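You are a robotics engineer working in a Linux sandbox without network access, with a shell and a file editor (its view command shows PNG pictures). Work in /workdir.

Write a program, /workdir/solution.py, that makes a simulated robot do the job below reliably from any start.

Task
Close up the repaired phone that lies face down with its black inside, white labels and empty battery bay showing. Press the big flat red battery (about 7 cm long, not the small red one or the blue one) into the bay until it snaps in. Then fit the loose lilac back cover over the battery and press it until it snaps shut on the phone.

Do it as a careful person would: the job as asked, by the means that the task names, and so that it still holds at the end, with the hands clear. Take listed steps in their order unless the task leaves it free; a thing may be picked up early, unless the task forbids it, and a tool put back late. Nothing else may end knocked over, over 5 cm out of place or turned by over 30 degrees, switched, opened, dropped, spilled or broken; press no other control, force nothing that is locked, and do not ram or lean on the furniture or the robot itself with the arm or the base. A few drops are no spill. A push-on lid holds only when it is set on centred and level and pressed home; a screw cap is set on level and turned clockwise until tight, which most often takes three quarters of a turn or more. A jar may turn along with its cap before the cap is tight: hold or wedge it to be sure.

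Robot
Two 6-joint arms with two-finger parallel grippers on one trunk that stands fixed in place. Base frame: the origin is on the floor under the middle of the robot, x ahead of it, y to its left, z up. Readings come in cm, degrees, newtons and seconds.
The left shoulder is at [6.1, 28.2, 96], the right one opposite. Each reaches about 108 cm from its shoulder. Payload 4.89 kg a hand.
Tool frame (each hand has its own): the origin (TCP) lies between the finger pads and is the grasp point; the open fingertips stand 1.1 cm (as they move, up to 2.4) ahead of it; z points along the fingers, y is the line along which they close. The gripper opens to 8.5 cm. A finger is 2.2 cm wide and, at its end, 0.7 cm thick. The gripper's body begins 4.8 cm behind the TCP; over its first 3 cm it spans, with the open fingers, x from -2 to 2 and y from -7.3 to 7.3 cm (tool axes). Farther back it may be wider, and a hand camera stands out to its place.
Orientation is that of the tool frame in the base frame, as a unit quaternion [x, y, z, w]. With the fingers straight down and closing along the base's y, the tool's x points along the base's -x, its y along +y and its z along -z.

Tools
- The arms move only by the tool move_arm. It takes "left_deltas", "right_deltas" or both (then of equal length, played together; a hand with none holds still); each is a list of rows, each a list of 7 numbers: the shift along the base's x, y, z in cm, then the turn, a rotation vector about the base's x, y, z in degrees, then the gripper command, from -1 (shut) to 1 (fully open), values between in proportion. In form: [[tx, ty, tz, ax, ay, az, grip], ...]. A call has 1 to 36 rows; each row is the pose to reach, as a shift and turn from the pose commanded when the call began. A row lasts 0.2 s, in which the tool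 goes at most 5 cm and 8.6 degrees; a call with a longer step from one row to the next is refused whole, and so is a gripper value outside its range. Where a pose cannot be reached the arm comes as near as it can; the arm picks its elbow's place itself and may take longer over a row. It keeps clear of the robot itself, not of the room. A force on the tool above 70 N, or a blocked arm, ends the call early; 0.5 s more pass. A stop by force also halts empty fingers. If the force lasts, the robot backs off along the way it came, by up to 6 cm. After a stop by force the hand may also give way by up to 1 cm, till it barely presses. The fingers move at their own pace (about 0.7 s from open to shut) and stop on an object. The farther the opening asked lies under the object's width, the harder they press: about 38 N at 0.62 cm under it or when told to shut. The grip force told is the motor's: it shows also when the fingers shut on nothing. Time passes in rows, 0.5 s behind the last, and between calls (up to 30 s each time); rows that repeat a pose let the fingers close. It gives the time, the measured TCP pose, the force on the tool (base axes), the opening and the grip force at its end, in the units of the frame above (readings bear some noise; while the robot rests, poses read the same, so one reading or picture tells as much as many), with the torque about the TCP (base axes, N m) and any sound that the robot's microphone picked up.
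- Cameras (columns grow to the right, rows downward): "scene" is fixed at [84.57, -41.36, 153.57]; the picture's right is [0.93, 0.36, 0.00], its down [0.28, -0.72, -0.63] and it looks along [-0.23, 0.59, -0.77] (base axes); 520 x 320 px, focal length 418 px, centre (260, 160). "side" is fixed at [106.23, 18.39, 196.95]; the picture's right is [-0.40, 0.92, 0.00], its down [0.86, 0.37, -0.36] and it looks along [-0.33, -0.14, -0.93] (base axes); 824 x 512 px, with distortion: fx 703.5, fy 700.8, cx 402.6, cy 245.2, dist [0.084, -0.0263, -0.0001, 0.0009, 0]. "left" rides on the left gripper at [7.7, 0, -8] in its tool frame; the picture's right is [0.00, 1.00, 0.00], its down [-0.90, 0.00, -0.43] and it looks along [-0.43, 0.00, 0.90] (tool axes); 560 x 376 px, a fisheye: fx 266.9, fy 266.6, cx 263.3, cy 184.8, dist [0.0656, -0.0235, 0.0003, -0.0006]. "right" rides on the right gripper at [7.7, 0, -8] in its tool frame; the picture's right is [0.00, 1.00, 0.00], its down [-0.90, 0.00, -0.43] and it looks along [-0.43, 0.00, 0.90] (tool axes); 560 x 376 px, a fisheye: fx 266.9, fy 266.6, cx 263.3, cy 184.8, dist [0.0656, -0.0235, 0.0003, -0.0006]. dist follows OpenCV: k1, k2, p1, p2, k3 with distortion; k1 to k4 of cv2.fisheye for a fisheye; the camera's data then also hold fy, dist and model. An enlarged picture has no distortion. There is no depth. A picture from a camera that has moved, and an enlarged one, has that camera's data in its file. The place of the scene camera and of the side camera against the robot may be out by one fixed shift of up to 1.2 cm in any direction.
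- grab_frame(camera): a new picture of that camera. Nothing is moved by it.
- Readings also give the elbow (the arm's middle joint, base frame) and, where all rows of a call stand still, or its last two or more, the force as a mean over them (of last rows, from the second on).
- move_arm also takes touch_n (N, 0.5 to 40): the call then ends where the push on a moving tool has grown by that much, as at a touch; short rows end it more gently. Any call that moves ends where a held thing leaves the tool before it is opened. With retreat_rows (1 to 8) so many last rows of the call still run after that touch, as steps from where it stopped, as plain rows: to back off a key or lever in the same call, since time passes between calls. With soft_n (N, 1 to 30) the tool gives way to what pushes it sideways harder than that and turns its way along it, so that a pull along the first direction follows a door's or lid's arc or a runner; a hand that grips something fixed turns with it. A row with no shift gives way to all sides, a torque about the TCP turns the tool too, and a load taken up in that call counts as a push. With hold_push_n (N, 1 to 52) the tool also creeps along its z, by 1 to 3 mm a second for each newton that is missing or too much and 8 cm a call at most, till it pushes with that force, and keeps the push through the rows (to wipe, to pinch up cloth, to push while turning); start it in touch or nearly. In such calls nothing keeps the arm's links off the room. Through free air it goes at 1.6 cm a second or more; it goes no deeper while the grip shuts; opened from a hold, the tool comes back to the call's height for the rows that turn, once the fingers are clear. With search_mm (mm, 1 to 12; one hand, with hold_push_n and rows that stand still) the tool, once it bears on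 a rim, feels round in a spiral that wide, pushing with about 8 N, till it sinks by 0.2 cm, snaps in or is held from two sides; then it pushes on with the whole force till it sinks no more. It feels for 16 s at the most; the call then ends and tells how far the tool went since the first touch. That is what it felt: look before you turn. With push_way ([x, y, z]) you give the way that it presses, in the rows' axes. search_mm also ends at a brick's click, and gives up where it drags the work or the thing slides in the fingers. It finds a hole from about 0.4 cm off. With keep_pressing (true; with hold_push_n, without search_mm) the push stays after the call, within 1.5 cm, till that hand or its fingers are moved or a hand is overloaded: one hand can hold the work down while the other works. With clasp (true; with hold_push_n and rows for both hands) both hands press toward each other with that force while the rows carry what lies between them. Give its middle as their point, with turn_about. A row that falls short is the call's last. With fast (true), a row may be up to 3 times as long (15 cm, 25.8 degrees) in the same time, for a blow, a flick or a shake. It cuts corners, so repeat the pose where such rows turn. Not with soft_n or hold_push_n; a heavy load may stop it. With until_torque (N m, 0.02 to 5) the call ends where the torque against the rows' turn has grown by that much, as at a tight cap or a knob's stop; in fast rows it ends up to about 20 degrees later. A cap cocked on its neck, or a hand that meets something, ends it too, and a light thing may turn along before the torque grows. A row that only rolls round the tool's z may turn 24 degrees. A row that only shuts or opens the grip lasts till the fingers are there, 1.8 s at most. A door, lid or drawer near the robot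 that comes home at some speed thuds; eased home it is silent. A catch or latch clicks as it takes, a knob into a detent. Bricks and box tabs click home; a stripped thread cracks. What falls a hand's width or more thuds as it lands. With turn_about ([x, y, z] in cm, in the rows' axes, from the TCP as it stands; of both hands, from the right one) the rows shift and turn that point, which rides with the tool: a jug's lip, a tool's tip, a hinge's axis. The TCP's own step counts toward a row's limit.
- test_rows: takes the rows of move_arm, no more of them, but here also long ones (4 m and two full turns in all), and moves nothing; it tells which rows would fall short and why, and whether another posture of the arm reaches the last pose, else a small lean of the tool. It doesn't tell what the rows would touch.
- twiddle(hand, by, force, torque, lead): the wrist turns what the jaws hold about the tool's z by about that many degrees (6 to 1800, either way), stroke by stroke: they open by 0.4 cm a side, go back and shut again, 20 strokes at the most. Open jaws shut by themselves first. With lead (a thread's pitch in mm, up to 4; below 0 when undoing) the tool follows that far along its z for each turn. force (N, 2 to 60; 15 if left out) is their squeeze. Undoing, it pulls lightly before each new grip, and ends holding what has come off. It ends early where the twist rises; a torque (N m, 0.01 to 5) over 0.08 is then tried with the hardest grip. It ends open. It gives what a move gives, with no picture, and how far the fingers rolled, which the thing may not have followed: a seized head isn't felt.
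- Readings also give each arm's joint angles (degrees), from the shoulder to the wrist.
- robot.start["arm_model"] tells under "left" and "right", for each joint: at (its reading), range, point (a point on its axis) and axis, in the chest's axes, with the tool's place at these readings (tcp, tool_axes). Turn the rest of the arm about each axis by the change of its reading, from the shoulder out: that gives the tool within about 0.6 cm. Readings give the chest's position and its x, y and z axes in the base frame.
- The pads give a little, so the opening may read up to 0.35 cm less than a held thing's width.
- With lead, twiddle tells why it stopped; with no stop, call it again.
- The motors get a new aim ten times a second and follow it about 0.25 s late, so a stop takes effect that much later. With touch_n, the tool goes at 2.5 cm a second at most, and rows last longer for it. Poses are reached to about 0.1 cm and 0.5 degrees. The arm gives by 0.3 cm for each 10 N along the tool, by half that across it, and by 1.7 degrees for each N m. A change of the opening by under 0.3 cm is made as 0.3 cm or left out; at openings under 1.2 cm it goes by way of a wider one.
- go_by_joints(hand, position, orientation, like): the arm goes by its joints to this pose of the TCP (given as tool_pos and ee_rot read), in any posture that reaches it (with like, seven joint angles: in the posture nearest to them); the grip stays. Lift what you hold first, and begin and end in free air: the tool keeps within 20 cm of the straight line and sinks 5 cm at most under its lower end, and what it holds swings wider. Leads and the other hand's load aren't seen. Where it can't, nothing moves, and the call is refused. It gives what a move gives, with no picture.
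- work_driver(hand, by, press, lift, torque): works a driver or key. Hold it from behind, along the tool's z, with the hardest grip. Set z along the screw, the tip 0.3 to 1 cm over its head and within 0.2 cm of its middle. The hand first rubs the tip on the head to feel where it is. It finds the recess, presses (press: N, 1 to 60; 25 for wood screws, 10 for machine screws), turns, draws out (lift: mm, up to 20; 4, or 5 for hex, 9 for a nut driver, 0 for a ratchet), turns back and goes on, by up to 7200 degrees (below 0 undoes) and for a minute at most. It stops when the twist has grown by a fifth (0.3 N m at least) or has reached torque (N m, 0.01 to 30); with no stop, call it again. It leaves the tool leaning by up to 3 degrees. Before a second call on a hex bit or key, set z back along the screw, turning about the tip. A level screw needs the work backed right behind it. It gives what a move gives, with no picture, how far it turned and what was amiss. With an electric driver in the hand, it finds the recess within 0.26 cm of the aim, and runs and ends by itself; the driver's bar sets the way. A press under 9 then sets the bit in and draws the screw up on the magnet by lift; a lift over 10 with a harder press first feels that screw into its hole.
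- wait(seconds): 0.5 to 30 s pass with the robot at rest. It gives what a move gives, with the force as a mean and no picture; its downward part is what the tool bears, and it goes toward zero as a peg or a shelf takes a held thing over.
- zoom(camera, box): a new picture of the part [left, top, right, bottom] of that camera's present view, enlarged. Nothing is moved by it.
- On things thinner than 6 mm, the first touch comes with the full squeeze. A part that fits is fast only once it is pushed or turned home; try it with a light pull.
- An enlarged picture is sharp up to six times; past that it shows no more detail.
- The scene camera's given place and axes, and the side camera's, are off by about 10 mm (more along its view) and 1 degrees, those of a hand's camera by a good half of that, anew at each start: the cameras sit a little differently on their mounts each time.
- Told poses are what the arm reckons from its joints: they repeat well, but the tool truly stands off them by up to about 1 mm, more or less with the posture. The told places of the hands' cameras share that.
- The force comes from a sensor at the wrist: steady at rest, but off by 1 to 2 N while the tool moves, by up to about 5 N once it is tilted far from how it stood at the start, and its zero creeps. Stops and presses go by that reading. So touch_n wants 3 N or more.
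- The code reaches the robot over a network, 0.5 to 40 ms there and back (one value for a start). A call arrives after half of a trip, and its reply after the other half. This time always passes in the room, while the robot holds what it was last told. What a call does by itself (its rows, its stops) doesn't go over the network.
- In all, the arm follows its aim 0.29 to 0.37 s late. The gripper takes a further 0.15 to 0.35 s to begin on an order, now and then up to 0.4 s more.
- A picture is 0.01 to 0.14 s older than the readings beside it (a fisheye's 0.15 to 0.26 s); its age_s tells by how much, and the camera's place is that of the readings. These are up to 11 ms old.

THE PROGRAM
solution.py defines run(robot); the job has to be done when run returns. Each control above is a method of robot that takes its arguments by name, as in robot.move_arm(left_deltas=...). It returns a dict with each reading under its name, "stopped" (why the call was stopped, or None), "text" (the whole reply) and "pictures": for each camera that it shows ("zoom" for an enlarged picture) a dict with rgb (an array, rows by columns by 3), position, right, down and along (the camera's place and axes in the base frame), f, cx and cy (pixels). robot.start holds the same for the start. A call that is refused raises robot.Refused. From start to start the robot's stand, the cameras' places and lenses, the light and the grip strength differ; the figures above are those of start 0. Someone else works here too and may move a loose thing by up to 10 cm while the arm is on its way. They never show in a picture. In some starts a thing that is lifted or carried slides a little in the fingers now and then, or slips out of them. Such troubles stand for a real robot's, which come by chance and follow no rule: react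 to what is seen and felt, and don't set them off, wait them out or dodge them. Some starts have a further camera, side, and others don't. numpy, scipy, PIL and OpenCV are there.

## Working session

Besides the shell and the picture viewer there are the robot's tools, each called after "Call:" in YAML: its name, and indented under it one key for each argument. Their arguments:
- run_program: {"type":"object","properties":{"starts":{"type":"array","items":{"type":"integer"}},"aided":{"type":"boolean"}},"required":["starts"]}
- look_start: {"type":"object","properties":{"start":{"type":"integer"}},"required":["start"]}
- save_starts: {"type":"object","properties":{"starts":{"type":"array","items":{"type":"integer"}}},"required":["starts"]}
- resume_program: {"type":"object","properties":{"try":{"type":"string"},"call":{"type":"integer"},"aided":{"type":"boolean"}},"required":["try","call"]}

Start 0 reads:
t: 0.0
left_tool_pos: [59.17, 28.8, 104.76]
left_ee_rot: [0.0, 1.0, 0.0, 0.001]
left_contact_force: [0.0, 0.0, 0.0]
left_moment: [0.0, 0.0, 0.0]
left_width: 8.51
left_gripper_force: 0.0
left_joint angles: [-0.2, 6.7, 0.0, 96.9, 103.8, 90.0, -0.2]
left_elbow: [11.01, 41.31, 138.2]
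right_tool_pos: [60.14, -25.23, 102.32]
right_ee_rot: [0.0, 1.0, 0.0, 0.0]
right_contact_force: [0.0, 0.0, 0.0]
right_moment: [0.0, 0.0, 0.0]
right_width: 8.51
right_gripper_force: 0.1
right_joint angles: [3.6, 10.2, 0.0, 96.5, 106.8, 90.0, 3.6]
right_elbow: [13.5, -40.81, 137.79]
chest position: [0.01, 0.01, 95.99]
chest axes: [[1.0, -0.0002, 0.0], [0.0002, 1.0, 0.0], [0.0, 0.0, 1.0]]
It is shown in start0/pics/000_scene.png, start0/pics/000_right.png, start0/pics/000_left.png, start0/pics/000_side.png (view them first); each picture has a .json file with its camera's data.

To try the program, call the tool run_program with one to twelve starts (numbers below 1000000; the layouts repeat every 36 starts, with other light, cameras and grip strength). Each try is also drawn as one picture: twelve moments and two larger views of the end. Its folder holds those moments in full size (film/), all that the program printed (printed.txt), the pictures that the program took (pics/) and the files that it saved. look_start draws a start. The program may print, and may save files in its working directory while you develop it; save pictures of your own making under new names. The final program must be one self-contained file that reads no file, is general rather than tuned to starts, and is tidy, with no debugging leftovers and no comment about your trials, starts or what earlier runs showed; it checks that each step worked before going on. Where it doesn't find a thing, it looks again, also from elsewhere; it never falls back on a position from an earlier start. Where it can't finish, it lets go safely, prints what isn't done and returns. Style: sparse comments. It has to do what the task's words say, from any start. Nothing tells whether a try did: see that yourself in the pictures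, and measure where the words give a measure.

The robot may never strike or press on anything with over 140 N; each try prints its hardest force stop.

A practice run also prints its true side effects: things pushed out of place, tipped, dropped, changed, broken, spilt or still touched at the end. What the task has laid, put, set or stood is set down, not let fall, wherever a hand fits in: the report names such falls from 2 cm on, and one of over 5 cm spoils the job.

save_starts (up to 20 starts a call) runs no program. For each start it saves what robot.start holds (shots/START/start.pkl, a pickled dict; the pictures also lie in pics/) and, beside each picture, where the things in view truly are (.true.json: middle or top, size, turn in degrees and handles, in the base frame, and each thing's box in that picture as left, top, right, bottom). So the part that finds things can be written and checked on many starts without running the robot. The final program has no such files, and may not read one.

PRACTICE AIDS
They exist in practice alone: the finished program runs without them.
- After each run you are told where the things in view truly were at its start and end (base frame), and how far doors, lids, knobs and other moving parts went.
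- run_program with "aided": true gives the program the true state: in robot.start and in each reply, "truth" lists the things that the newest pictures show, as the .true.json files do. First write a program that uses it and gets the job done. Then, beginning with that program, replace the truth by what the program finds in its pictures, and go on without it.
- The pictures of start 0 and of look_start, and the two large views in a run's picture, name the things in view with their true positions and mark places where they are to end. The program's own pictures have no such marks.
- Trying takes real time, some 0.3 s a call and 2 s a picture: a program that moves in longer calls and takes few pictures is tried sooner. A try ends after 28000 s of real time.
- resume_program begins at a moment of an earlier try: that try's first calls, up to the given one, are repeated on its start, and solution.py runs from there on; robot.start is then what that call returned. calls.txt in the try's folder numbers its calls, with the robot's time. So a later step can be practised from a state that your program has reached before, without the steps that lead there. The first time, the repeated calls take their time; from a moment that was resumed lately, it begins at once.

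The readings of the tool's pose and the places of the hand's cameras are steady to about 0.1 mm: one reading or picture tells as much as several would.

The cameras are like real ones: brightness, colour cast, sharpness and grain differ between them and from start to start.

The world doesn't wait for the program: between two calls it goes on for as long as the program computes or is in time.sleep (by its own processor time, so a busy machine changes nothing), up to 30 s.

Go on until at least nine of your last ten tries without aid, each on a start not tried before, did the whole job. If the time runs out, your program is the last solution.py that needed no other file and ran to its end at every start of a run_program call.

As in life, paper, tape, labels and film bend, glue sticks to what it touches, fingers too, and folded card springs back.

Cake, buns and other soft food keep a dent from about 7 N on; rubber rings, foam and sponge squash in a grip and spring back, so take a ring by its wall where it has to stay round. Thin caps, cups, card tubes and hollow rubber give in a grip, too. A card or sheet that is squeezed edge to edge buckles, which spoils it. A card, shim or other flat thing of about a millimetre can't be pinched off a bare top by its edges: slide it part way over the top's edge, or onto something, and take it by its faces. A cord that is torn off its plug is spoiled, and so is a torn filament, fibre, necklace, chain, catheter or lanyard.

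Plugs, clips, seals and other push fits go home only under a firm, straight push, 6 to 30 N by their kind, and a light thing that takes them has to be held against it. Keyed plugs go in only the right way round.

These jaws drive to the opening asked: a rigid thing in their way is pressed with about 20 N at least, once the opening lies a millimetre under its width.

```bash
cd /workdir; ls -laR . | head -60; for f in start0/pics/*.json; do echo $f; cat $f; echo; done; nproc; free -g; python3 -V
```

```text
.:
total 16
drwxr-xr-x  4 agent agent 4096 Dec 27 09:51 .
drwxr-xr-x 22 root  root  4096 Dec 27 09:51 ..
drwxr-xr-x  2 agent agent 4096 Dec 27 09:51 pics
drwxr-xr-x  3 agent agent 4096 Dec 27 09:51 start0

./pics:
total 8
drwxr-xr-x 2 agent agent 4096 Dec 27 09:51 .
drwxr-xr-x 4 agent agent 4096 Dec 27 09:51 ..

./start0:
total 12
drwxr-xr-x 3 agent agent 4096 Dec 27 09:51 .
drwxr-xr-x 4 agent agent 4096 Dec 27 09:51 ..
drwxr-xr-x 2 agent agent 4096 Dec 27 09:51 pics

./start0/pics:
total 1468
drwxr-xr-x 2 agent agent   4096 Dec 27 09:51 .
drwxr-xr-x 3 agent agent   4096 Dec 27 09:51 ..
-rw-r--r-- 1 agent agent    266 Jan  1  1970 000_left.json
-rw-r--r-- 1 agent agent 289187 Jan  1  1970 000_left.png
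-rw-r--r-- 1 agent agent    270 Jan  1  1970 000_right.json
-rw-r--r-- 1 agent agent 309176 Jan  1  1970 000_right.png
-rw-r--r-- 1 agent agent    194 Jan  1  1970 000_scene.json
-rw-r--r-- 1 agent agent 271290 Jan  1  1970 000_scene.png
-rw-r--r-- 1 agent agent    274 Jan  1  1970 000_side.json
-rw-r--r-- 1 agent agent 601949 Jan  1  1970 000_side.png
start0/pics/000_left.json
{"position": [51.41, 28.84, 112.78], "right": [0.0009, 1.0, 0.003], "down": [0.9018, -0.002, 0.432], "along": [0.432, 0.0023, -0.9018], "f": 266.9, "cx": 263.3, "cy": 184.8, "fy": 266.6, "dist": [0.0656, -0.0235, 0.0003, -0.0006], "model": "fisheye", "age_s": 0.213}
start0/pics/000_right.json
{"position": [52.36, -25.15, 110.29], "right": [0.0017, 1.0, 0.0025], "down": [0.9024, -0.0026, 0.4308], "along": [0.4308, 0.0016, -0.9024], "f": 266.9, "cx": 263.3, "cy": 184.8, "fy": 266.6, "dist": [0.0656, -0.0235, 0.0003, -0.0006], "model": "fisheye", "age_s": 0.21}
start0/pics/000_scene.json
{"position": [84.57, -41.36, 153.57], "right": [0.933, 0.3598, 0.0], "down": [0.2785, -0.7222, -0.6332], "along": [-0.2278, 0.5908, -0.774], "f": 418.1, "cx": 260.0, "cy": 160.0, "age_s": 0.105}
start0/pics/000_side.json
{"position": [106.23, 18.39, 196.95], "right": [-0.3976, 0.9175, 0.0], "down": [0.8573, 0.3715, -0.3563], "along": [-0.3269, -0.1417, -0.9344], "f": 703.5, "cx": 402.6, "cy": 245.2, "fy": 700.8, "dist": [0.084, -0.0263, -0.0001, 0.0009, 0], "model": "radial", "age_s": 0.11}
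2
               total        used        free      shared  buff/cache   available
Mem:               3           0           3           0           0           3
Swap:              0           0           0
Python 3.13.15
```

View /workdir/start0/pics/000_scene.png

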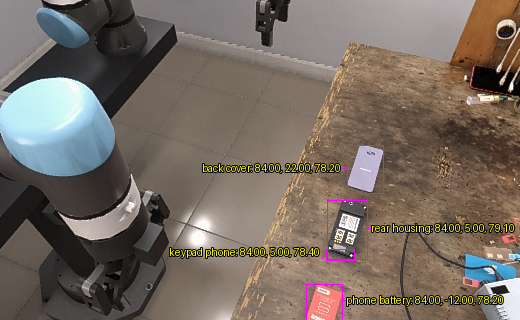

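View /workdir/start0/pics/000_right.png

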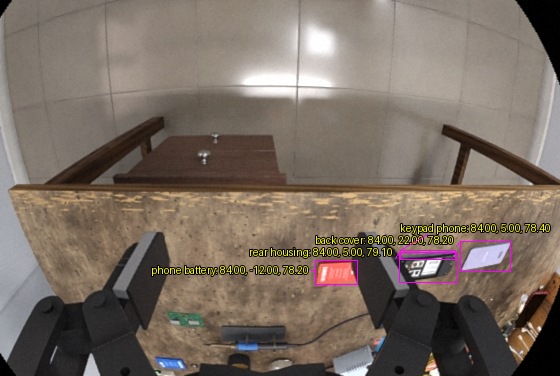

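View /workdir/start0/pics/000_left.png

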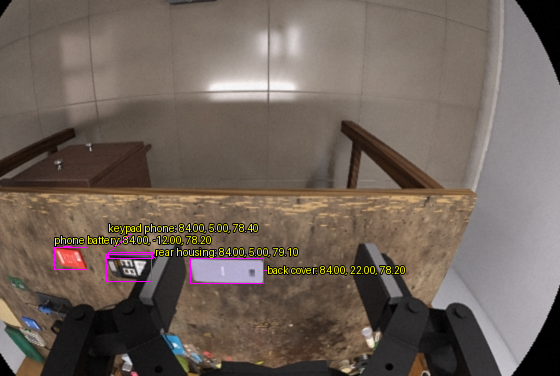

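View /workdir/start0/pics/000_side.png

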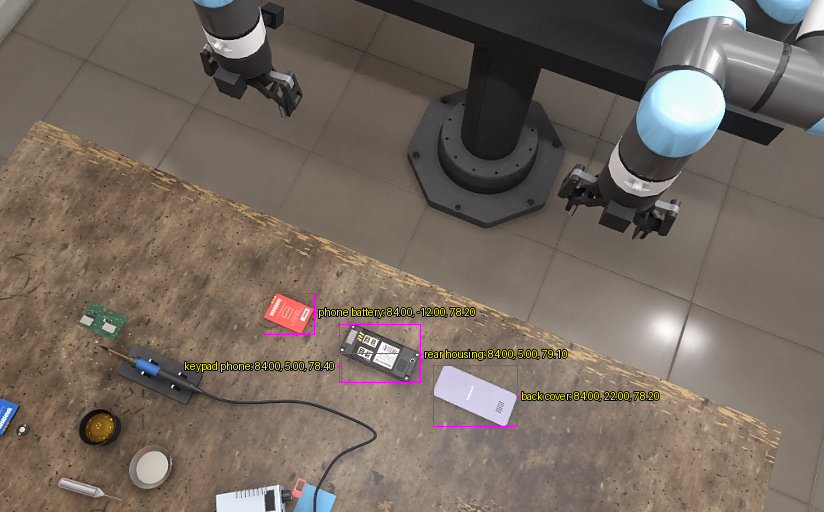

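Call:
save_starts:
  starts: [0,1,2,3,4,5,6,7,8,9,10,11,12,13,14,15,16,17,18,19]

```text
shots/0: start.pkl, pics/000_scene.true.json, pics/000_right.true.json, pics/000_left.true.json, pics/000_side.true.json
shots/1: start.pkl, pics/000_scene.true.json, pics/000_right.true.json, pics/000_left.true.json, pics/000_side.true.json
shots/2: start.pkl, pics/000_scene.true.json, pics/000_right.true.json, pics/000_left.true.json, pics/000_side.true.json
shots/3: start.pkl, pics/000_scene.true.json, pics/000_right.true.json, pics/000_left.true.json, pics/000_side.true.json
shots/4: start.pkl, pics/000_scene.true.json, pics/000_right.true.json, pics/000_left.true.json, pics/000_side.true.json
shots/5: start.pkl, pics/000_scene.true.json, pics/000_right.true.json, pics/000_left.true.json, pics/000_side.true.json
shots/6: start.pkl, pics/000_scene.true.json, pics/000_right.true.json, pics/000_left.true.json, pics/000_side.true.json
shots/7: start.pkl, pics/000_scene.true.json, pics/000_right.true.json, pics/000_left.true.json, pics/000_side.true.json
shots/8: start.pkl, pics/000_scene.true.json, pics/000_right.true.json, pics/000_left.true.json, pics/000_side.true.json
shots/9: start.pkl, pics/000_scene.true.json, pics/000_right.true.json, pics/000_left.true.json, pics/000_side.true.json
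shots/10: start.pkl, pics/000_scene.true.json, pics/000_right.true.json, pics/000_left.true.json, pics/000_side.true.json
shots/11: start.pkl, pics/000_scene.true.json, pics/000_right.true.json, pics/000_left.true.json, pics/000_side.true.json
shots/12: start.pkl, pics/000_scene.true.json, pics/000_right.true.json, pics/000_left.true.json, pics/000_side.true.json
shots/13: start.pkl, pics/000_scene.true.json, pics/000_right.true.json, pics/000_left.true.json, pics/000_side.true.json
shots/14: start.pkl, pics/000_scene.true.json, pics/000_right.true.json, pics/000_left.true.json, pics/000_side.true.json
shots/15: start.pkl, pics/000_scene.true.json, pics/000_right.true.json, pics/000_left.true.json, pics/000_side.true.json
shots/16: start.pkl, pics/000_scene.true.json, pics/000_right.true.json, pics/000_left.true.json, pics/000_side.true.json
shots/17: start.pkl, pics/000_scene.true.json, pics/000_right.true.json, pics/000_left.true.json, pics/000_side.true.json
shots/18: start.pkl, pics/000_scene.true.json, pics/000_right.true.json, pics/000_left.true.json, pics/000_side.true.json
shots/19: start.pkl, pics/000_scene.true.json, pics/000_right.true.json, pics/000_left.true.json, pics/000_side.true.json
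```

Call:
save_starts:
  starts: [20,21,22,23,24,25,26,27,28,29,30,31,32,33,34,35]

```text
shots/20: start.pkl, pics/000_scene.true.json, pics/000_right.true.json, pics/000_left.true.json, pics/000_side.true.json
shots/21: start.pkl, pics/000_scene.true.json, pics/000_right.true.json, pics/000_left.true.json, pics/000_side.true.json
shots/22: start.pkl, pics/000_scene.true.json, pics/000_right.true.json, pics/000_left.true.json, pics/000_side.true.json
shots/23: start.pkl, pics/000_scene.true.json, pics/000_right.true.json, pics/000_left.true.json, pics/000_side.true.json
shots/24: start.pkl, pics/000_scene.true.json, pics/000_right.true.json, pics/000_left.true.json, pics/000_side.true.json
shots/25: start.pkl, pics/000_scene.true.json, pics/000_right.true.json, pics/000_left.true.json, pics/000_side.true.json
shots/26: start.pkl, pics/000_scene.true.json, pics/000_right.true.json, pics/000_left.true.json, pics/000_side.true.json
shots/27: start.pkl, pics/000_scene.true.json, pics/000_right.true.json, pics/000_left.true.json, pics/000_side.true.json
shots/28: start.pkl, pics/000_scene.true.json, pics/000_right.true.json, pics/000_left.true.json, pics/000_side.true.json
shots/29: start.pkl, pics/000_scene.true.json, pics/000_right.true.json, pics/000_left.true.json, pics/000_side.true.json
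shots/30: start.pkl, pics/000_scene.true.json, pics/000_right.true.json, pics/000_left.true.json, pics/000_side.true.json
shots/31: start.pkl, pics/000_scene.true.json, pics/000_right.true.json, pics/000_left.true.json, pics/000_side.true.json
shots/32: start.pkl, pics/000_scene.true.json, pics/000_right.true.json, pics/000_left.true.json, pics/000_side.true.json
shots/33: start.pkl, pics/000_scene.true.json, pics/000_right.true.json, pics/000_left.true.json, pics/000_side.true.json
shots/34: start.pkl, pics/000_scene.true.json, pics/000_right.true.json, pics/000_left.true.json, pics/000_side.true.json
shots/35: start.pkl, pics/000_scene.true.json, pics/000_right.true.json, pics/000_left.true.json, pics/000_side.true.json
```

```bash
cd /workdir; ls shots/0 shots/0/pics; cat shots/0/pics/000_side.true.json; echo; python3 -c "
import pickle
s=pickle.load(open('shots/0/start.pkl','rb'))
for k,v in s.items():
    if k=='pictures':
        for c,p in v.items(): print(c,{a:(b if a!='rgb' else b.shape) for a,b in p.items()})
    else: print(k,repr(v))
"; pip list 2>/dev/null
```

```text
shots/0:
pics
start.pkl

shots/0/pics:
000_left.json
000_left.png
000_left.true.json
000_right.json
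000_right.png
000_right.true.json
000_scene.json
000_scene.png
000_scene.true.json
000_side.json
000_side.png
000_side.true.json
{"time_s": 0.0, "things": [{"name": "rear housing", "centre": [84.0, 5.0, 79.1], "size": [12.6, 5.3, 0.7], "yaw": -90.0, "tilt": 0, "foot_top_z": [78.8, 79.4], "box": [339, 324, 420, 382]}, {"name": "phone battery", "centre": [84.0, -12.0, 78.2], "size": [7.1, 4.8, 0.5], "yaw": -90.0, "tilt": 0, "foot_top_z": [78.0, 78.5], "box": [263, 293, 314, 334]}, {"name": "back cover", "centre": [84.0, 22.0, 78.2], "size": [12.9, 5.6, 0.5], "yaw": -90.0, "tilt": 0, "foot_top_z": [78.0, 78.5], "box": [433, 365, 517, 426]}, {"name": "keypad phone", "centre": [84.0, 5.0, 78.4], "size": [12.6, 5.5, 0.8], "yaw": -90.0, "tilt": 0, "foot_top_z": [78.0, 78.8], "box": [341, 353, 420, 382]}]}
stopped None
text 't: 0.0\nleft_tool_pos: [59.17, 28.8, 104.76]\nleft_ee_rot: [0.0, 1.0, 0.0, 0.001]\nleft_contact_force: [0.0, 0.0, 0.0]\nleft_moment: [0.0, 0.0, 0.0]\nleft_width: 8.51\nleft_gripper_force: 0.0\nleft_joint angles: [-0.2, 6.7, 0.0, 96.9, 103.8, 90.0, -0.2]\nleft_elbow: [11.01, 41.31, 138.2]\nright_tool_pos: [60.14, -25.23, 102.32]\nright_ee_rot: [0.0, 1.0, 0.0, 0.0]\nright_contact_force: [0.0, 0.0, 0.0]\nright_moment: [0.0, 0.0, 0.0]\nright_width: 8.51\nright_gripper_force: 0.1\nright_joint angles: [3.6, 10.2, 0.0, 96.5, 106.8, 90.0, 3.6]\nright_elbow: [13.5, -40.81, 137.79]\nchest position: [0.01, 0.01, 95.99]\nchest axes: [[1.0, -0.0002, 0.0], [0.0002, 1.0, 0.0], [0.0, 0.0, 1.0]]'
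t 0.0
left_tool_pos [59.17, 28.8, 104.76]
left_ee_rot [0.0, 1.0, 0.0, 0.001]
left_contact_force [0.0, 0.0, 0.0]
left_moment [0.0, 0.0, 0.0]
left_width 8.51
left_gripper_force 0.0
left_joint angles [-0.2, 6.7, 0.0, 96.9, 103.8, 90.0, -0.2]
left_elbow [11.01, 41.31, 138.2]
right_tool_pos [60.14, -25.23, 102.32]
right_ee_rot [0.0, 1.0, 0.0, 0.0]
right_contact_force [0.0, 0.0, 0.0]
right_moment [0.0, 0.0, 0.0]
right_width 8.51
right_gripper_force 0.1
right_joint angles [3.6, 10.2, 0.0, 96.5, 106.8, 90.0, 3.6]
right_elbow [13.5, -40.81, 137.79]
chest position [0.01, 0.01, 95.99]
chest axes [[1.0, -0.0002, 0.0], [0.0002, 1.0, 0.0], [0.0, 0.0, 1.0]]
scene {'position': array([ 84.57, -41.36, 153.57]), 'right': array([0.933 , 0.3598, 0.    ]), 'down': array([ 0.2785, -0.7222, -0.6332]), 'along': array([-0.2278,  0.5908, -0.774 ]), 'f': 418.1, 'cx': 260.0, 'cy': 160.0, 'age_s': 0.105, 'rgb': (320, 520, 3)}
right {'position': array([ 52.36, -25.15, 110.29]), 'right': array([0.0017, 1.    , 0.0025]), 'down': array([ 0.9024, -0.0026,  0.4308]), 'along': array([ 0.4308,  0.0016, -0.9024]), 'f': 266.9, 'cx': 263.3, 'cy': 184.8, 'fy': 266.6, 'dist': array([ 0.0656, -0.0235,  0.0003, -0.0006]), 'model': 'fisheye', 'age_s': 0.21, 'rgb': (376, 560, 3)}
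left {'position': array([ 51.41,  28.84, 112.78]), 'right': array([9.e-04, 1.e+00, 3.e-03]), 'down': array([ 0.9018, -0.002 ,  0.432 ]), 'along': array([ 0.432 ,  0.0023, -0.9018]), 'f': 266.9, 'cx': 263.3, 'cy': 184.8, 'fy': 266.6, 'dist': array([ 0.0656, -0.0235,  0.0003, -0.0006]), 'model': 'fisheye', 'age_s': 0.213, 'rgb': (376, 560, 3)}
side {'position': array([106.23,  18.39, 196.95]), 'right': array([-0.3976,  0.9175,  0.    ]), 'down': array([ 0.8573,  0.3715, -0.3563]), 'along': array([-0.3269, -0.1417, -0.9344]), 'f': 703.5, 'cx': 402.6, 'cy': 245.2, 'fy': 700.8, 'dist': array([ 0.084 , -0.0263, -0.0001,  0.0009,  0.    ]), 'model': 'radial', 'age_s': 0.11, 'rgb': (512, 824, 3)}
arm_model {'left': {'at': [-0.21, 6.74, 0.0, 96.93, 103.77, 90.01, -0.19], 'range': [[-170.0, 170.0], [-95.0, 112.0], [0.0, 0.0], [2.0, 164.0], [-66.0, 273.0], [-170.0, 170.0], [-175.0, 175.0]], 'point': [[6.0, 42.0, 0.0], [6.05, 28.2, 0.0], [6.05, 28.2, 0.0], [10.99, 41.32, 42.21], [49.08, 41.46, 32.94], [49.13, 28.76, 32.94], [59.14, 28.8, 22.95]], 'axis': [[0.0, 0.0, -1.0], [-0.0037, 1.0, 0.0], [0.0, 0.0, 0.0], [-0.0037, 1.0, 0.0], [0.0037, -1.0, 0.0], [1.0, 0.0037, 0.0016], [-0.0016, -0.0002, 1.0]], 'slides': [False, False, False, False, False, False, False], 'tcp': [59.17, 28.8, 8.75], 'tool_axes': [[-1.0, -0.0003, -0.0016], [-0.0003, 1.0, 0.0002], [0.0016, 0.0002, -1.0]]}, 'right': {'at': [3.57, 10.24, 0.0, 96.52, 106.77, 90.01, 3.58], 'range': [[-170.0, 170.0], [-95.0, 112.0], [0.0, 0.0], [2.0, 164.0], [-66.0, 273.0], [-170.0, 170.0], [-175.0, 175.0]], 'point': [[6.0, -42.0, 0.0], [5.14, -28.23, 0.0], [5.14, -28.23, 0.0], [13.5, -40.83, 41.82], [50.96, -38.5, 30.52], [50.17, -25.82, 30.52], [60.15, -25.2, 20.52]], 'axis': [[0.0, 0.0, 1.0], [-0.0622, 0.9981, 0.0], [0.0, 0.0, 0.0],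 [-0.0622, 0.9981, 0.0], [0.0622, -0.9981, 0.0], [-0.9981, -0.0622, -0.0001], [0.0001, -0.0001, -1.0]], 'slides': [False, False, False, False, False, False, False], 'tcp': [60.15, -25.2, 6.32], 'tool_axes': [[-1.0, 0.0002, -0.0001], [0.0002, 1.0, -0.0001], [0.0001, -0.0001, -1.0]]}}
```

```bash
cd /workdir; cat > survey.py <<'E'
import pickle,json,glob,numpy as np,cv2
for i in range(36):
    s=pickle.load(open(f'shots/{i}/start.pkl','rb'))
    T={}
    for f in glob.glob(f'shots/{i}/pics/*.true.json'):
        for t in json.load(open(f))['things']: T[t['name']]=t
    print(i,list(s['pictures']),s['left_tool_pos'],s['right_tool_pos'],s['chest position'], s['pictures']['left']['rgb'].shape, s['pictures']['left'].get('model'),s['pictures']['left']['f'])
    print('    ',[(n[:8],t['centre'],t['yaw'],t['size']) for n,t in sorted(T.items())])
E
python3 survey.py
```

```text
0 ['scene', 'right', 'left', 'side'] [59.17, 28.8, 104.76] [60.14, -25.23, 102.32] [0.01, 0.01, 95.99] (376, 560, 3) fisheye 266.9
     [('back cov', [84.0, 22.0, 78.2], -90.0, [12.9, 5.6, 0.5]), ('keypad p', [84.0, 5.0, 78.4], -90.0, [12.6, 5.5, 0.8]), ('phone ba', [84.0, -12.0, 78.2], -90.0, [7.1, 4.8, 0.5]), ('rear hou', [84.0, 5.0, 79.1], -90.0, [12.6, 5.3, 0.7])]
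1 ['scene', 'right', 'left', 'side'] [71.49, 33.66, 97.95] [51.23, -22.68, 104.16] [-0.02, -0.0, 96.01] (376, 560, 3) fisheye 266.9
     [('back cov', [89.0, 22.0, 78.2], -90.0, [12.9, 5.6, 0.5]), ('charging', [104.5, 52.6, 78.1], -40.0, [0.8, 0.6, 0.3]), ('keypad p', [89.0, 5.0, 78.4], -90.0, [12.6, 5.5, 0.8]), ('rear hou', [89.0, 5.0, 79.1], -90.0, [12.6, 5.3, 0.7])]
2 ['scene', 'right', 'left', 'side'] [57.53, 27.89, 101.91] [60.63, -22.27, 99.68] [-0.0, 0.01, 96.0] (376, 560, 3) fisheye 266.9
     [('back cov', [89.0, 17.0, 78.2], -90.0, [12.9, 5.6, 0.5]), ('keypad p', [89.0, 0.0, 78.4], -90.0, [12.6, 5.5, 0.8]), ('phone ba', [89.0, -17.0, 78.2], -90.0, [7.1, 4.8, 0.5]), ('rear hou', [89.0, 0.0, 79.1], -90.0, [12.6, 5.3, 0.7])]
3 ['scene', 'right', 'left', 'side'] [59.45, 29.64, 98.34] [51.02, -23.26, 106.53] [0.0, -0.01, 96.0] (376, 560, 3) fisheye 266.9
     [('back cov', [84.0, 22.0, 78.2], -90.0, [12.9, 5.6, 0.5]), ('keypad p', [84.0, 5.0, 78.4], -90.0, [12.6, 5.5, 0.8]), ('phone ba', [84.0, -12.0, 78.2], -90.0, [7.1, 4.8, 0.5]), ('rear hou', [84.0, 5.0, 79.1], -90.0, [12.6, 5.3, 0.7])]
4 ['scene', 'right', 'left', 'side'] [63.47, 38.71, 97.13] [66.51, -20.79, 105.86] [-0.02, -0.0, 95.98] (376, 560, 3) fisheye 266.9
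     [('back cov', [89.0, 22.0, 78.2], -90.0, [12.9, 5.6, 0.5]), ('keypad p', [89.0, 5.0, 78.4], -90.0, [12.6, 5.5, 0.8]), ('phone ba', [89.0, -12.0, 78.2], -90.0, [7.1, 4.8, 0.5]), ('rear hou', [89.0, 5.0, 79.1], -90.0, [12.6, 5.3, 0.7])]
5 ['scene', 'right', 'left', 'side'] [52.72, 19.18, 107.61] [62.07, -21.67, 98.79] [0.01, -0.02, 95.99] (376, 560, 3) fisheye 266.9
     [('keypad p', [89.0, 0.0, 78.4], -90.0, [12.6, 5.5, 0.8]), ('phone ba', [89.0, -17.0, 78.2], -90.0, [7.1, 4.8, 0.5]), ('rear hou', [89.0, 0.0, 79.1], -90.0, [12.6, 5.3, 0.7])]
6 ['scene', 'right', 'left', 'side'] [69.17, 28.87, 99.77] [53.69, -16.19, 102.98] [-0.0, 0.02, 95.99] (376, 560, 3) fisheye 266.9
     [('back cov', [84.0, 22.0, 78.2], -90.0, [12.9, 5.6, 0.5]), ('keypad p', [84.0, 5.0, 78.4], -90.0, [12.6, 5.5, 0.8]), ('phone ba', [84.0, -12.0, 78.2], -90.0, [7.1, 4.8, 0.5]), ('rear hou', [84.0, 5.0, 79.1], -90.0, [12.6, 5.3, 0.7])]
7 ['scene', 'right', 'left', 'side'] [61.91, 36.9, 100.76] [59.28, -16.11, 97.26] [-0.0, 0.01, 96.01] (376, 560, 3) fisheye 266.9
     [('back cov', [89.0, 22.0, 78.2], -90.0, [12.9, 5.6, 0.5]), ('keypad p', [89.0, 5.0, 78.4], -90.0, [12.6, 5.5, 0.8]), ('phone ba', [89.0, -12.0, 78.2], -90.0, [7.1, 4.8, 0.5]), ('rear hou', [89.0, 5.0, 79.1], -90.0, [12.6, 5.3, 0.7])]
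8 ['scene', 'right', 'left', 'side'] [59.5, 21.87, 104.53] [55.09, -23.33, 101.25] [0.0, -0.02, 95.99] (376, 560, 3) fisheye 266.9
     [('back cov', [89.0, 17.0, 78.2], -90.0, [12.9, 5.6, 0.5]), ('phone ba', [89.0, -17.0, 78.2], -90.0, [7.1, 4.8, 0.5]), ('rear hou', [89.0, 0.0, 79.1], -90.0, [12.6, 5.3, 0.7])]
9 ['scene', 'right', 'left', 'side'] [63.76, 29.16, 100.39] [53.2, -17.58, 106.84] [0.0, 0.01, 95.98] (376, 560, 3) fisheye 266.9
     [('back cov', [84.0, 22.0, 78.2], -90.0, [12.9, 5.6, 0.5]), ('keypad p', [84.0, 5.0, 78.4], -90.0, [12.6, 5.5, 0.8]), ('phone ba', [84.0, -12.0, 78.2], -90.0, [7.1, 4.8, 0.5]), ('rear hou', [84.0, 5.0, 79.1], -90.0, [12.6, 5.3, 0.7])]
10 ['scene', 'right', 'left', 'side'] [53.13, 31.29, 105.46] [53.48, -16.78, 100.29] [-0.0, -0.0, 96.0] (376, 560, 3) fisheye 266.9
     [('phone ba', [89.0, -12.0, 78.2], -90.0, [7.1, 4.8, 0.5]), ('rear hou', [89.0, 5.0, 79.1], -90.0, [12.6, 5.3, 0.7])]
11 ['scene', 'right', 'left', 'side'] [60.1, 24.11, 102.2] [56.05, -22.19, 101.14] [-0.0, 0.01, 96.0] (376, 560, 3) fisheye 266.9
     [('back cov', [89.0, 17.0, 78.2], -90.0, [12.9, 5.6, 0.5]), ('keypad p', [89.0, 0.0, 78.4], -90.0, [12.6, 5.5, 0.8]), ('phone ba', [89.0, -17.0, 78.2], -90.0, [7.1, 4.8, 0.5]), ('rear hou', [89.0, 0.0, 79.1], -90.0, [12.6, 5.3, 0.7])]
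12 ['scene', 'right', 'left', 'side'] [68.16, 40.75, 99.59] [54.35, -13.71, 107.96] [-0.0, 0.03, 96.01] (376, 560, 3) fisheye 266.9Traceback (most recent call last):
  File "/workdir/survey.py", line 8, in <module>
    print('    ',[(n[:8],t['centre'],t['yaw'],t['size']) for n,t in sorted(T.items())])
                                     ~^^^^^^^
KeyError: 'yaw'
```

```bash
cd /workdir; sed -i "s/t\['yaw'\]/t.get('yaw')/; s/t\['centre'\]/t.get('centre')/; s/t\['size'\]/t.get('size')/" survey.py; python3 survey.py | tail -48 | cut -c1-330
cat > mont.py <<'E'
import pickle,sys,numpy as np,cv2
cam=sys.argv[1]; ids=[int(a) for a in sys.argv[4:]]; cols=int(sys.argv[2]); out=sys.argv[3]
ims=[]
for i in ids:
    s=pickle.load(open(f'shots/{i}/start.pkl','rb'))
    if cam not in s['pictures']: continue
    im=cv2.resize(s['pictures'][cam]['rgb'][...,::-1].copy(),(560,350),interpolation=cv2.INTER_AREA)
    cv2.putText(im,str(i),(5,25),0,0.9,(0,255,255),2); ims.append(im)
while len(ims)%cols: ims.append(ims[0]*0)
cv2.imwrite(out,np.vstack([np.hstack(ims[k:k+cols]) for k in range(0,len(ims),cols)]))
E
python3 mont.py scene 3 m1.png 0 1 2 3 4 5 6 7 8 9 10 11; python3 mont.py side 3 m2.png 0 1 2 3 4 5 6 7 8 9 10 11
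```

```text
12 ['scene', 'right', 'left', 'side'] [68.16, 40.75, 99.59] [54.35, -13.71, 107.96] [-0.0, 0.03, 96.01] (376, 560, 3) fisheye 266.9
     [('USB cabl', [108.9, 53.8, 110.1], None, None), ('USB cabl', [106.8, 52.8, 89.8], -92.0, [2.8, 1.0, 0.6]), ('back cov', [84.0, 22.0, 78.2], -90.0, [12.9, 5.6, 0.5]), ('earphone', [105.0, 52.5, 119.2], None, None), ('earphone', [104.6, 52.1, 107.8], -91.0, [1.8, 2.4, 1.1]), ('phone ba', [84.0, -12.0, 78.2], -90.0, [7.1, 4.8
13 ['scene', 'right', 'left', 'side'] [58.53, 31.58, 107.0] [72.41, -33.25, 97.56] [0.01, -0.02, 96.0] (376, 560, 3) fisheye 266.9
     [('back cov', [89.0, 22.0, 78.2], -90.0, [12.9, 5.6, 0.5]), ('iron res', [106.5, -26.5, 80.0], -90.0, [12.8, 5.4, 4.0]), ('phone ba', [89.0, -12.0, 78.2], -90.0, [7.1, 4.8, 0.5]), ('rear hou', [89.0, 5.0, 79.1], -90.0, [12.6, 5.3, 0.7]), ('solderin', [106.5, -27.4, 81.1], 0.0, [1.8, 1.8, 19.0]), ('speaker ', [102.5, -40.0, 
14 ['scene', 'right', 'left', 'side'] [53.26, 17.49, 106.92] [63.42, -26.15, 103.96] [0.0, -0.0, 96.01] (376, 560, 3) fisheye 266.9
     [('keypad p', [89.0, 0.0, 78.4], -90.0, [12.6, 5.5, 0.8]), ('phone ba', [89.0, -17.0, 78.2], -90.0, [7.1, 4.8, 0.5]), ('rear hou', [89.0, 0.0, 79.1], -90.0, [12.6, 5.3, 0.7])]
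15 ['scene', 'right', 'left', 'side'] [64.15, 28.99, 102.58] [62.53, -22.66, 105.89] [-0.01, -0.01, 95.99] (376, 560, 3) fisheye 266.9
     [('back cov', [84.0, 22.0, 78.2], -90.0, [12.9, 5.6, 0.5]), ('charging', [100.5, 34.5, 78.1], -80.0, [0.8, 0.6, 0.3]), ('keypad p', [84.0, 5.0, 78.4], -90.0, [12.6, 5.5, 0.8]), ('phone ba', [84.0, -12.0, 78.2], -90.0, [7.1, 4.8, 0.5]), ('rear hou', [84.0, 5.0, 79.1], -90.0, [12.6, 5.3, 0.7])]
16 ['scene', 'right', 'left', 'side'] [55.6, 27.68, 98.66] [68.42, -19.29, 99.83] [0.0, 0.01, 96.02] (376, 560, 3) fisheye 266.9
     [('back cov', [89.0, 22.0, 78.2], -90.0, [12.9, 5.6, 0.5]), ('iron res', [106.5, -26.5, 80.0], -90.0, [12.8, 5.4, 4.0]), ('keypad p', [89.0, 5.0, 78.4], -90.0, [12.6, 5.5, 0.8]), ('phone ba', [89.0, -12.0, 78.2], -90.0, [7.1, 4.8, 0.5]), ('rear hou', [89.0, 5.0, 79.1], -90.0, [12.6, 5.3, 0.7]), ('solderin', [106.5, -27.4, 8
17 ['scene', 'right', 'left', 'side'] [52.92, 18.28, 105.4] [63.64, -26.2, 105.48] [0.01, 0.01, 96.02] (376, 560, 3) fisheye 266.9
     [('phone ba', [89.0, -17.0, 78.2], -90.0, [7.1, 4.8, 0.5]), ('rear hou', [89.0, 0.0, 79.1], -90.0, [12.6, 5.3, 0.7])]
18 ['scene', 'right', 'left', 'side'] [63.23, 34.15, 99.19] [53.81, -15.87, 107.85] [0.0, 0.01, 96.01] (376, 560, 3) fisheye 266.9
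     [('back cov', [89.0, 22.0, 78.2], -90.0, [12.9, 5.6, 0.5]), ('keypad p', [89.0, 5.0, 78.4], -90.0, [12.6, 5.5, 0.8]), ('rear hou', [89.0, 5.0, 79.1], -90.0, [12.6, 5.3, 0.7])]
19 ['scene', 'right', 'left', 'side'] [65.08, 21.36, 106.86] [68.3, -31.69, 98.16] [-0.01, -0.0, 95.99] (376, 560, 3) fisheye 266.9
     [('back cov', [89.0, 17.0, 78.2], -90.0, [12.9, 5.6, 0.5]), ('iron res', [106.5, -31.5, 80.0], -90.0, [12.8, 5.4, 4.0]), ('keypad p', [89.0, 0.0, 78.4], -90.0, [12.6, 5.5, 0.8]), ('phone ba', [89.0, -17.0, 78.2], -90.0, [7.1, 4.8, 0.5]), ('rear hou', [89.0, 0.0, 79.1], -90.0, [12.6, 5.3, 0.7]), ('solderin', [106.5, -32.4, 8
20 ['scene', 'right', 'left', 'side'] [57.91, 28.9, 103.17] [64.46, -19.58, 101.73] [-0.01, 0.0, 96.01] (376, 560, 3) fisheye 266.9
     [('back cov', [89.0, 22.0, 78.2], -90.0, [12.9, 5.6, 0.5]), ('keypad p', [89.0, 5.0, 78.4], -90.0, [12.6, 5.5, 0.8]), ('phone ba', [89.0, -12.0, 78.2], -90.0, [7.1, 4.8, 0.5]), ('rear hou', [89.0, 5.0, 79.1], -90.0, [12.6, 5.3, 0.7])]
21 ['scene', 'right', 'left', 'side'] [52.92, 18.47, 104.69] [57.89, -19.56, 98.0] [-0.01, 0.01, 95.99] (376, 560, 3) fisheye 266.9
     [('back cov', [89.0, 17.0, 78.2], -90.0, [12.9, 5.6, 0.5]), ('keypad p', [89.0, 0.0, 78.4], -90.0, [12.6, 5.5, 0.8]), ('phone ba', [89.0, -17.0, 78.2], -90.0, [7.1, 4.8, 0.5]), ('rear hou', [89.0, 0.0, 79.1], -90.0, [12.6, 5.3, 0.7])]
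22 ['scene', 'right', 'left', 'side'] [56.44, 35.0, 104.72] [52.48, -19.58, 105.76] [-0.0, 0.01, 96.02] (376, 560, 3) fisheye 266.9
     [('back cov', [89.0, 22.0, 78.2], -90.0, [12.9, 5.6, 0.5]), ('rear hou', [89.0, 5.0, 79.1], -90.0, [12.6, 5.3, 0.7])]
23 ['scene', 'right', 'left', 'side'] [62.64, 29.41, 99.59] [58.91, -19.38, 107.54] [0.01, -0.0, 96.01] (376, 560, 3) fisheye 266.9
     [('back cov', [89.0, 17.0, 78.2], -90.0, [12.9, 5.6, 0.5]), ('phone ba', [89.0, -17.0, 78.2], -90.0, [7.1, 4.8, 0.5]), ('rear hou', [89.0, 0.0, 79.1], -90.0, [12.6, 5.3, 0.7])]
24 ['scene', 'right', 'left', 'side'] [58.92, 35.08, 97.16] [59.53, -17.08, 102.74] [-0.02, 0.0, 96.0] (376, 560, 3) fisheye 266.9
     [('back cov', [89.0, 22.0, 78.2], -90.0, [12.9, 5.6, 0.5]), ('keypad p', [89.0, 5.0, 78.4], -90.0, [12.6, 5.5, 0.8]), ('phone ba', [89.0, -12.0, 78.2], -90.0, [7.1, 4.8, 0.5]), ('rear hou', [89.0, 5.0, 79.1], -90.0, [12.6, 5.3, 0.7])]
25 ['scene', 'right', 'left', 'side'] [51.82, 21.49, 107.73] [63.31, -23.85, 102.61] [0.01, -0.01, 95.99] (376, 560, 3) fisheye 266.9
     [('keypad p', [89.0, 0.0, 78.4], -90.0, [12.6, 5.5, 0.8]), ('phone ba', [89.0, -17.0, 78.2], -90.0, [7.1, 4.8, 0.5]), ('rear hou', [89.0, 0.0, 79.1], -90.0, [12.6, 5.3, 0.7])]
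26 ['scene', 'right', 'left', 'side'] [53.65, 25.53, 101.84] [60.53, -15.67, 103.71] [0.02, 0.0, 96.01] (376, 560, 3) fisheye 266.9
     [('back cov', [89.0, 22.0, 78.2], -90.0, [12.9, 5.6, 0.5]), ('keypad p', [89.0, 5.0, 78.4], -90.0, [12.6, 5.5, 0.8]), ('phone ba', [89.0, -12.0, 78.2], -90.0, [7.1, 4.8, 0.5]), ('rear hou', [89.0, 5.0, 79.1], -90.0, [12.6, 5.3, 0.7])]
27 ['scene', 'right', 'left', 'side'] [64.7, 34.54, 100.95] [61.36, -26.02, 103.73] [0.01, -0.01, 96.01] (376, 560, 3) fisheye 266.9
     [('back cov', [89.0, 17.0, 78.2], -90.0, [12.9, 5.6, 0.5]), ('phone ba', [89.0, -17.0, 78.2], -90.0, [7.1, 4.8, 0.5]), ('rear hou', [89.0, 0.0, 79.1], -90.0, [12.6, 5.3, 0.7])]
28 ['scene', 'right', 'left', 'side'] [71.95, 32.52, 98.7] [64.87, -16.76, 101.47] [-0.01, 0.01, 95.99] (376, 560, 3) fisheye 266.9
     [('back cov', [89.0, 22.0, 78.2], -90.0, [12.9, 5.6, 0.5]), ('earphone', [109.6, 52.1, 107.8], -91.0, [1.8, 2.4, 1.1]), ('keypad p', [89.0, 5.0, 78.4], -90.0, [12.6, 5.5, 0.8]), ('phone ba', [89.0, -12.0, 78.2], -90.0, [7.1, 4.8, 0.5]), ('rear hou', [89.0, 5.0, 79.1], -90.0, [12.6, 5.3, 0.7])]
29 ['scene', 'right', 'left', 'side'] [64.07, 25.77, 104.61] [57.98, -29.64, 103.71] [-0.01, 0.0, 96.0] (376, 560, 3) fisheye 266.9
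     [('back cov', [89.0, 17.0, 78.2], -90.0, [12.9, 5.6, 0.5]), ('keypad p', [89.0, 0.0, 78.4], -90.0, [12.6, 5.5, 0.8]), ('phone ba', [89.0, -17.0, 78.2], -90.0, [7.1, 4.8, 0.5]), ('rear hou', [89.0, 0.0, 79.1], -90.0, [12.6, 5.3, 0.7])]
30 ['scene', 'right', 'left', 'side'] [68.06, 40.04, 100.58] [52.92, -18.58, 100.73] [0.01, -0.02, 96.01] (376, 560, 3) fisheye 266.9
     [('back cov', [89.0, 22.0, 78.2], -90.0, [12.9, 5.6, 0.5]), ('phone ba', [89.0, -12.0, 78.2], -90.0, [7.1, 4.8, 0.5]), ('rear hou', [89.0, 5.0, 79.1], -90.0, [12.6, 5.3, 0.7])]
31 ['scene', 'right', 'left', 'side'] [60.03, 29.07, 98.86] [56.14, -22.1, 101.04] [0.0, 0.0, 95.99] (376, 560, 3) fisheye 266.9
     [('back cov', [89.0, 17.0, 78.2], -90.0, [12.9, 5.6, 0.5]), ('phone ba', [89.0, -17.0, 78.2], -90.0, [7.1, 4.8, 0.5]), ('rear hou', [89.0, 0.0, 79.1], -90.0, [12.6, 5.3, 0.7])]
32 ['scene', 'right', 'left', 'side'] [68.92, 30.13, 102.86] [68.75, -29.84, 99.54] [0.02, -0.02, 96.02] (376, 560, 3) fisheye 266.9
     [('back cov', [89.0, 17.0, 78.2], -90.0, [12.9, 5.6, 0.5]), ('earphone', [109.6, 47.1, 107.8], -91.0, [1.8, 2.4, 1.1]), ('iron res', [106.5, -31.5, 80.0], -90.0, [12.8, 5.4, 4.0]), ('keypad p', [89.0, 0.0, 78.4], -90.0, [12.6, 5.5, 0.8]), ('phone ba', [89.0, -17.0, 78.2], -90.0, [7.1, 4.8, 0.5]), ('rear hou', [89.0, 0.0, 79
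33 ['scene', 'right', 'left', 'side'] [68.41, 24.01, 104.54] [53.13, -17.83, 98.51] [-0.0, -0.0, 95.99] (376, 560, 3) fisheye 266.9
     [('back cov', [89.0, 17.0, 78.2], -90.0, [12.9, 5.6, 0.5]), ('keypad p', [89.0, 0.0, 78.4], -90.0, [12.6, 5.5, 0.8]), ('phone ba', [89.0, -17.0, 78.2], -90.0, [7.1, 4.8, 0.5]), ('rear hou', [89.0, 0.0, 79.1], -90.0, [12.6, 5.3, 0.7])]
34 ['scene', 'right', 'left', 'side'] [63.83, 30.13, 98.51] [69.43, -30.65, 100.77] [0.01, 0.0, 96.01] (376, 560, 3) fisheye 266.9
     [('back cov', [89.0, 17.0, 78.2], -90.0, [12.9, 5.6, 0.5]), ('iron res', [106.5, -31.5, 80.0], -90.0, [12.8, 5.4, 4.0]), ('keypad p', [89.0, 0.0, 78.4], -90.0, [12.6, 5.5, 0.8]), ('phone ba', [89.0, -17.0, 78.2], -90.0, [7.1, 4.8, 0.5]), ('rear hou', [89.0, 0.0, 79.1], -90.0, [12.6, 5.3, 0.7]), ('solderin', [106.5, -32.4, 8
35 ['scene', 'right', 'left', 'side'] [54.3, 27.64, 99.91] [66.43, -25.79, 102.43] [0.01, -0.0, 96.0] (376, 560, 3) fisheye 266.9
     [('back cov', [89.0, 17.0, 78.2], -90.0, [12.9, 5.6, 0.5]), ('keypad p', [89.0, 0.0, 78.4], -90.0, [12.6, 5.5, 0.8]), ('phone ba', [89.0, -17.0, 78.2], -90.0, [7.1, 4.8, 0.5]), ('rear hou', [89.0, 0.0, 79.1], -90.0, [12.6, 5.3, 0.7])]
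```

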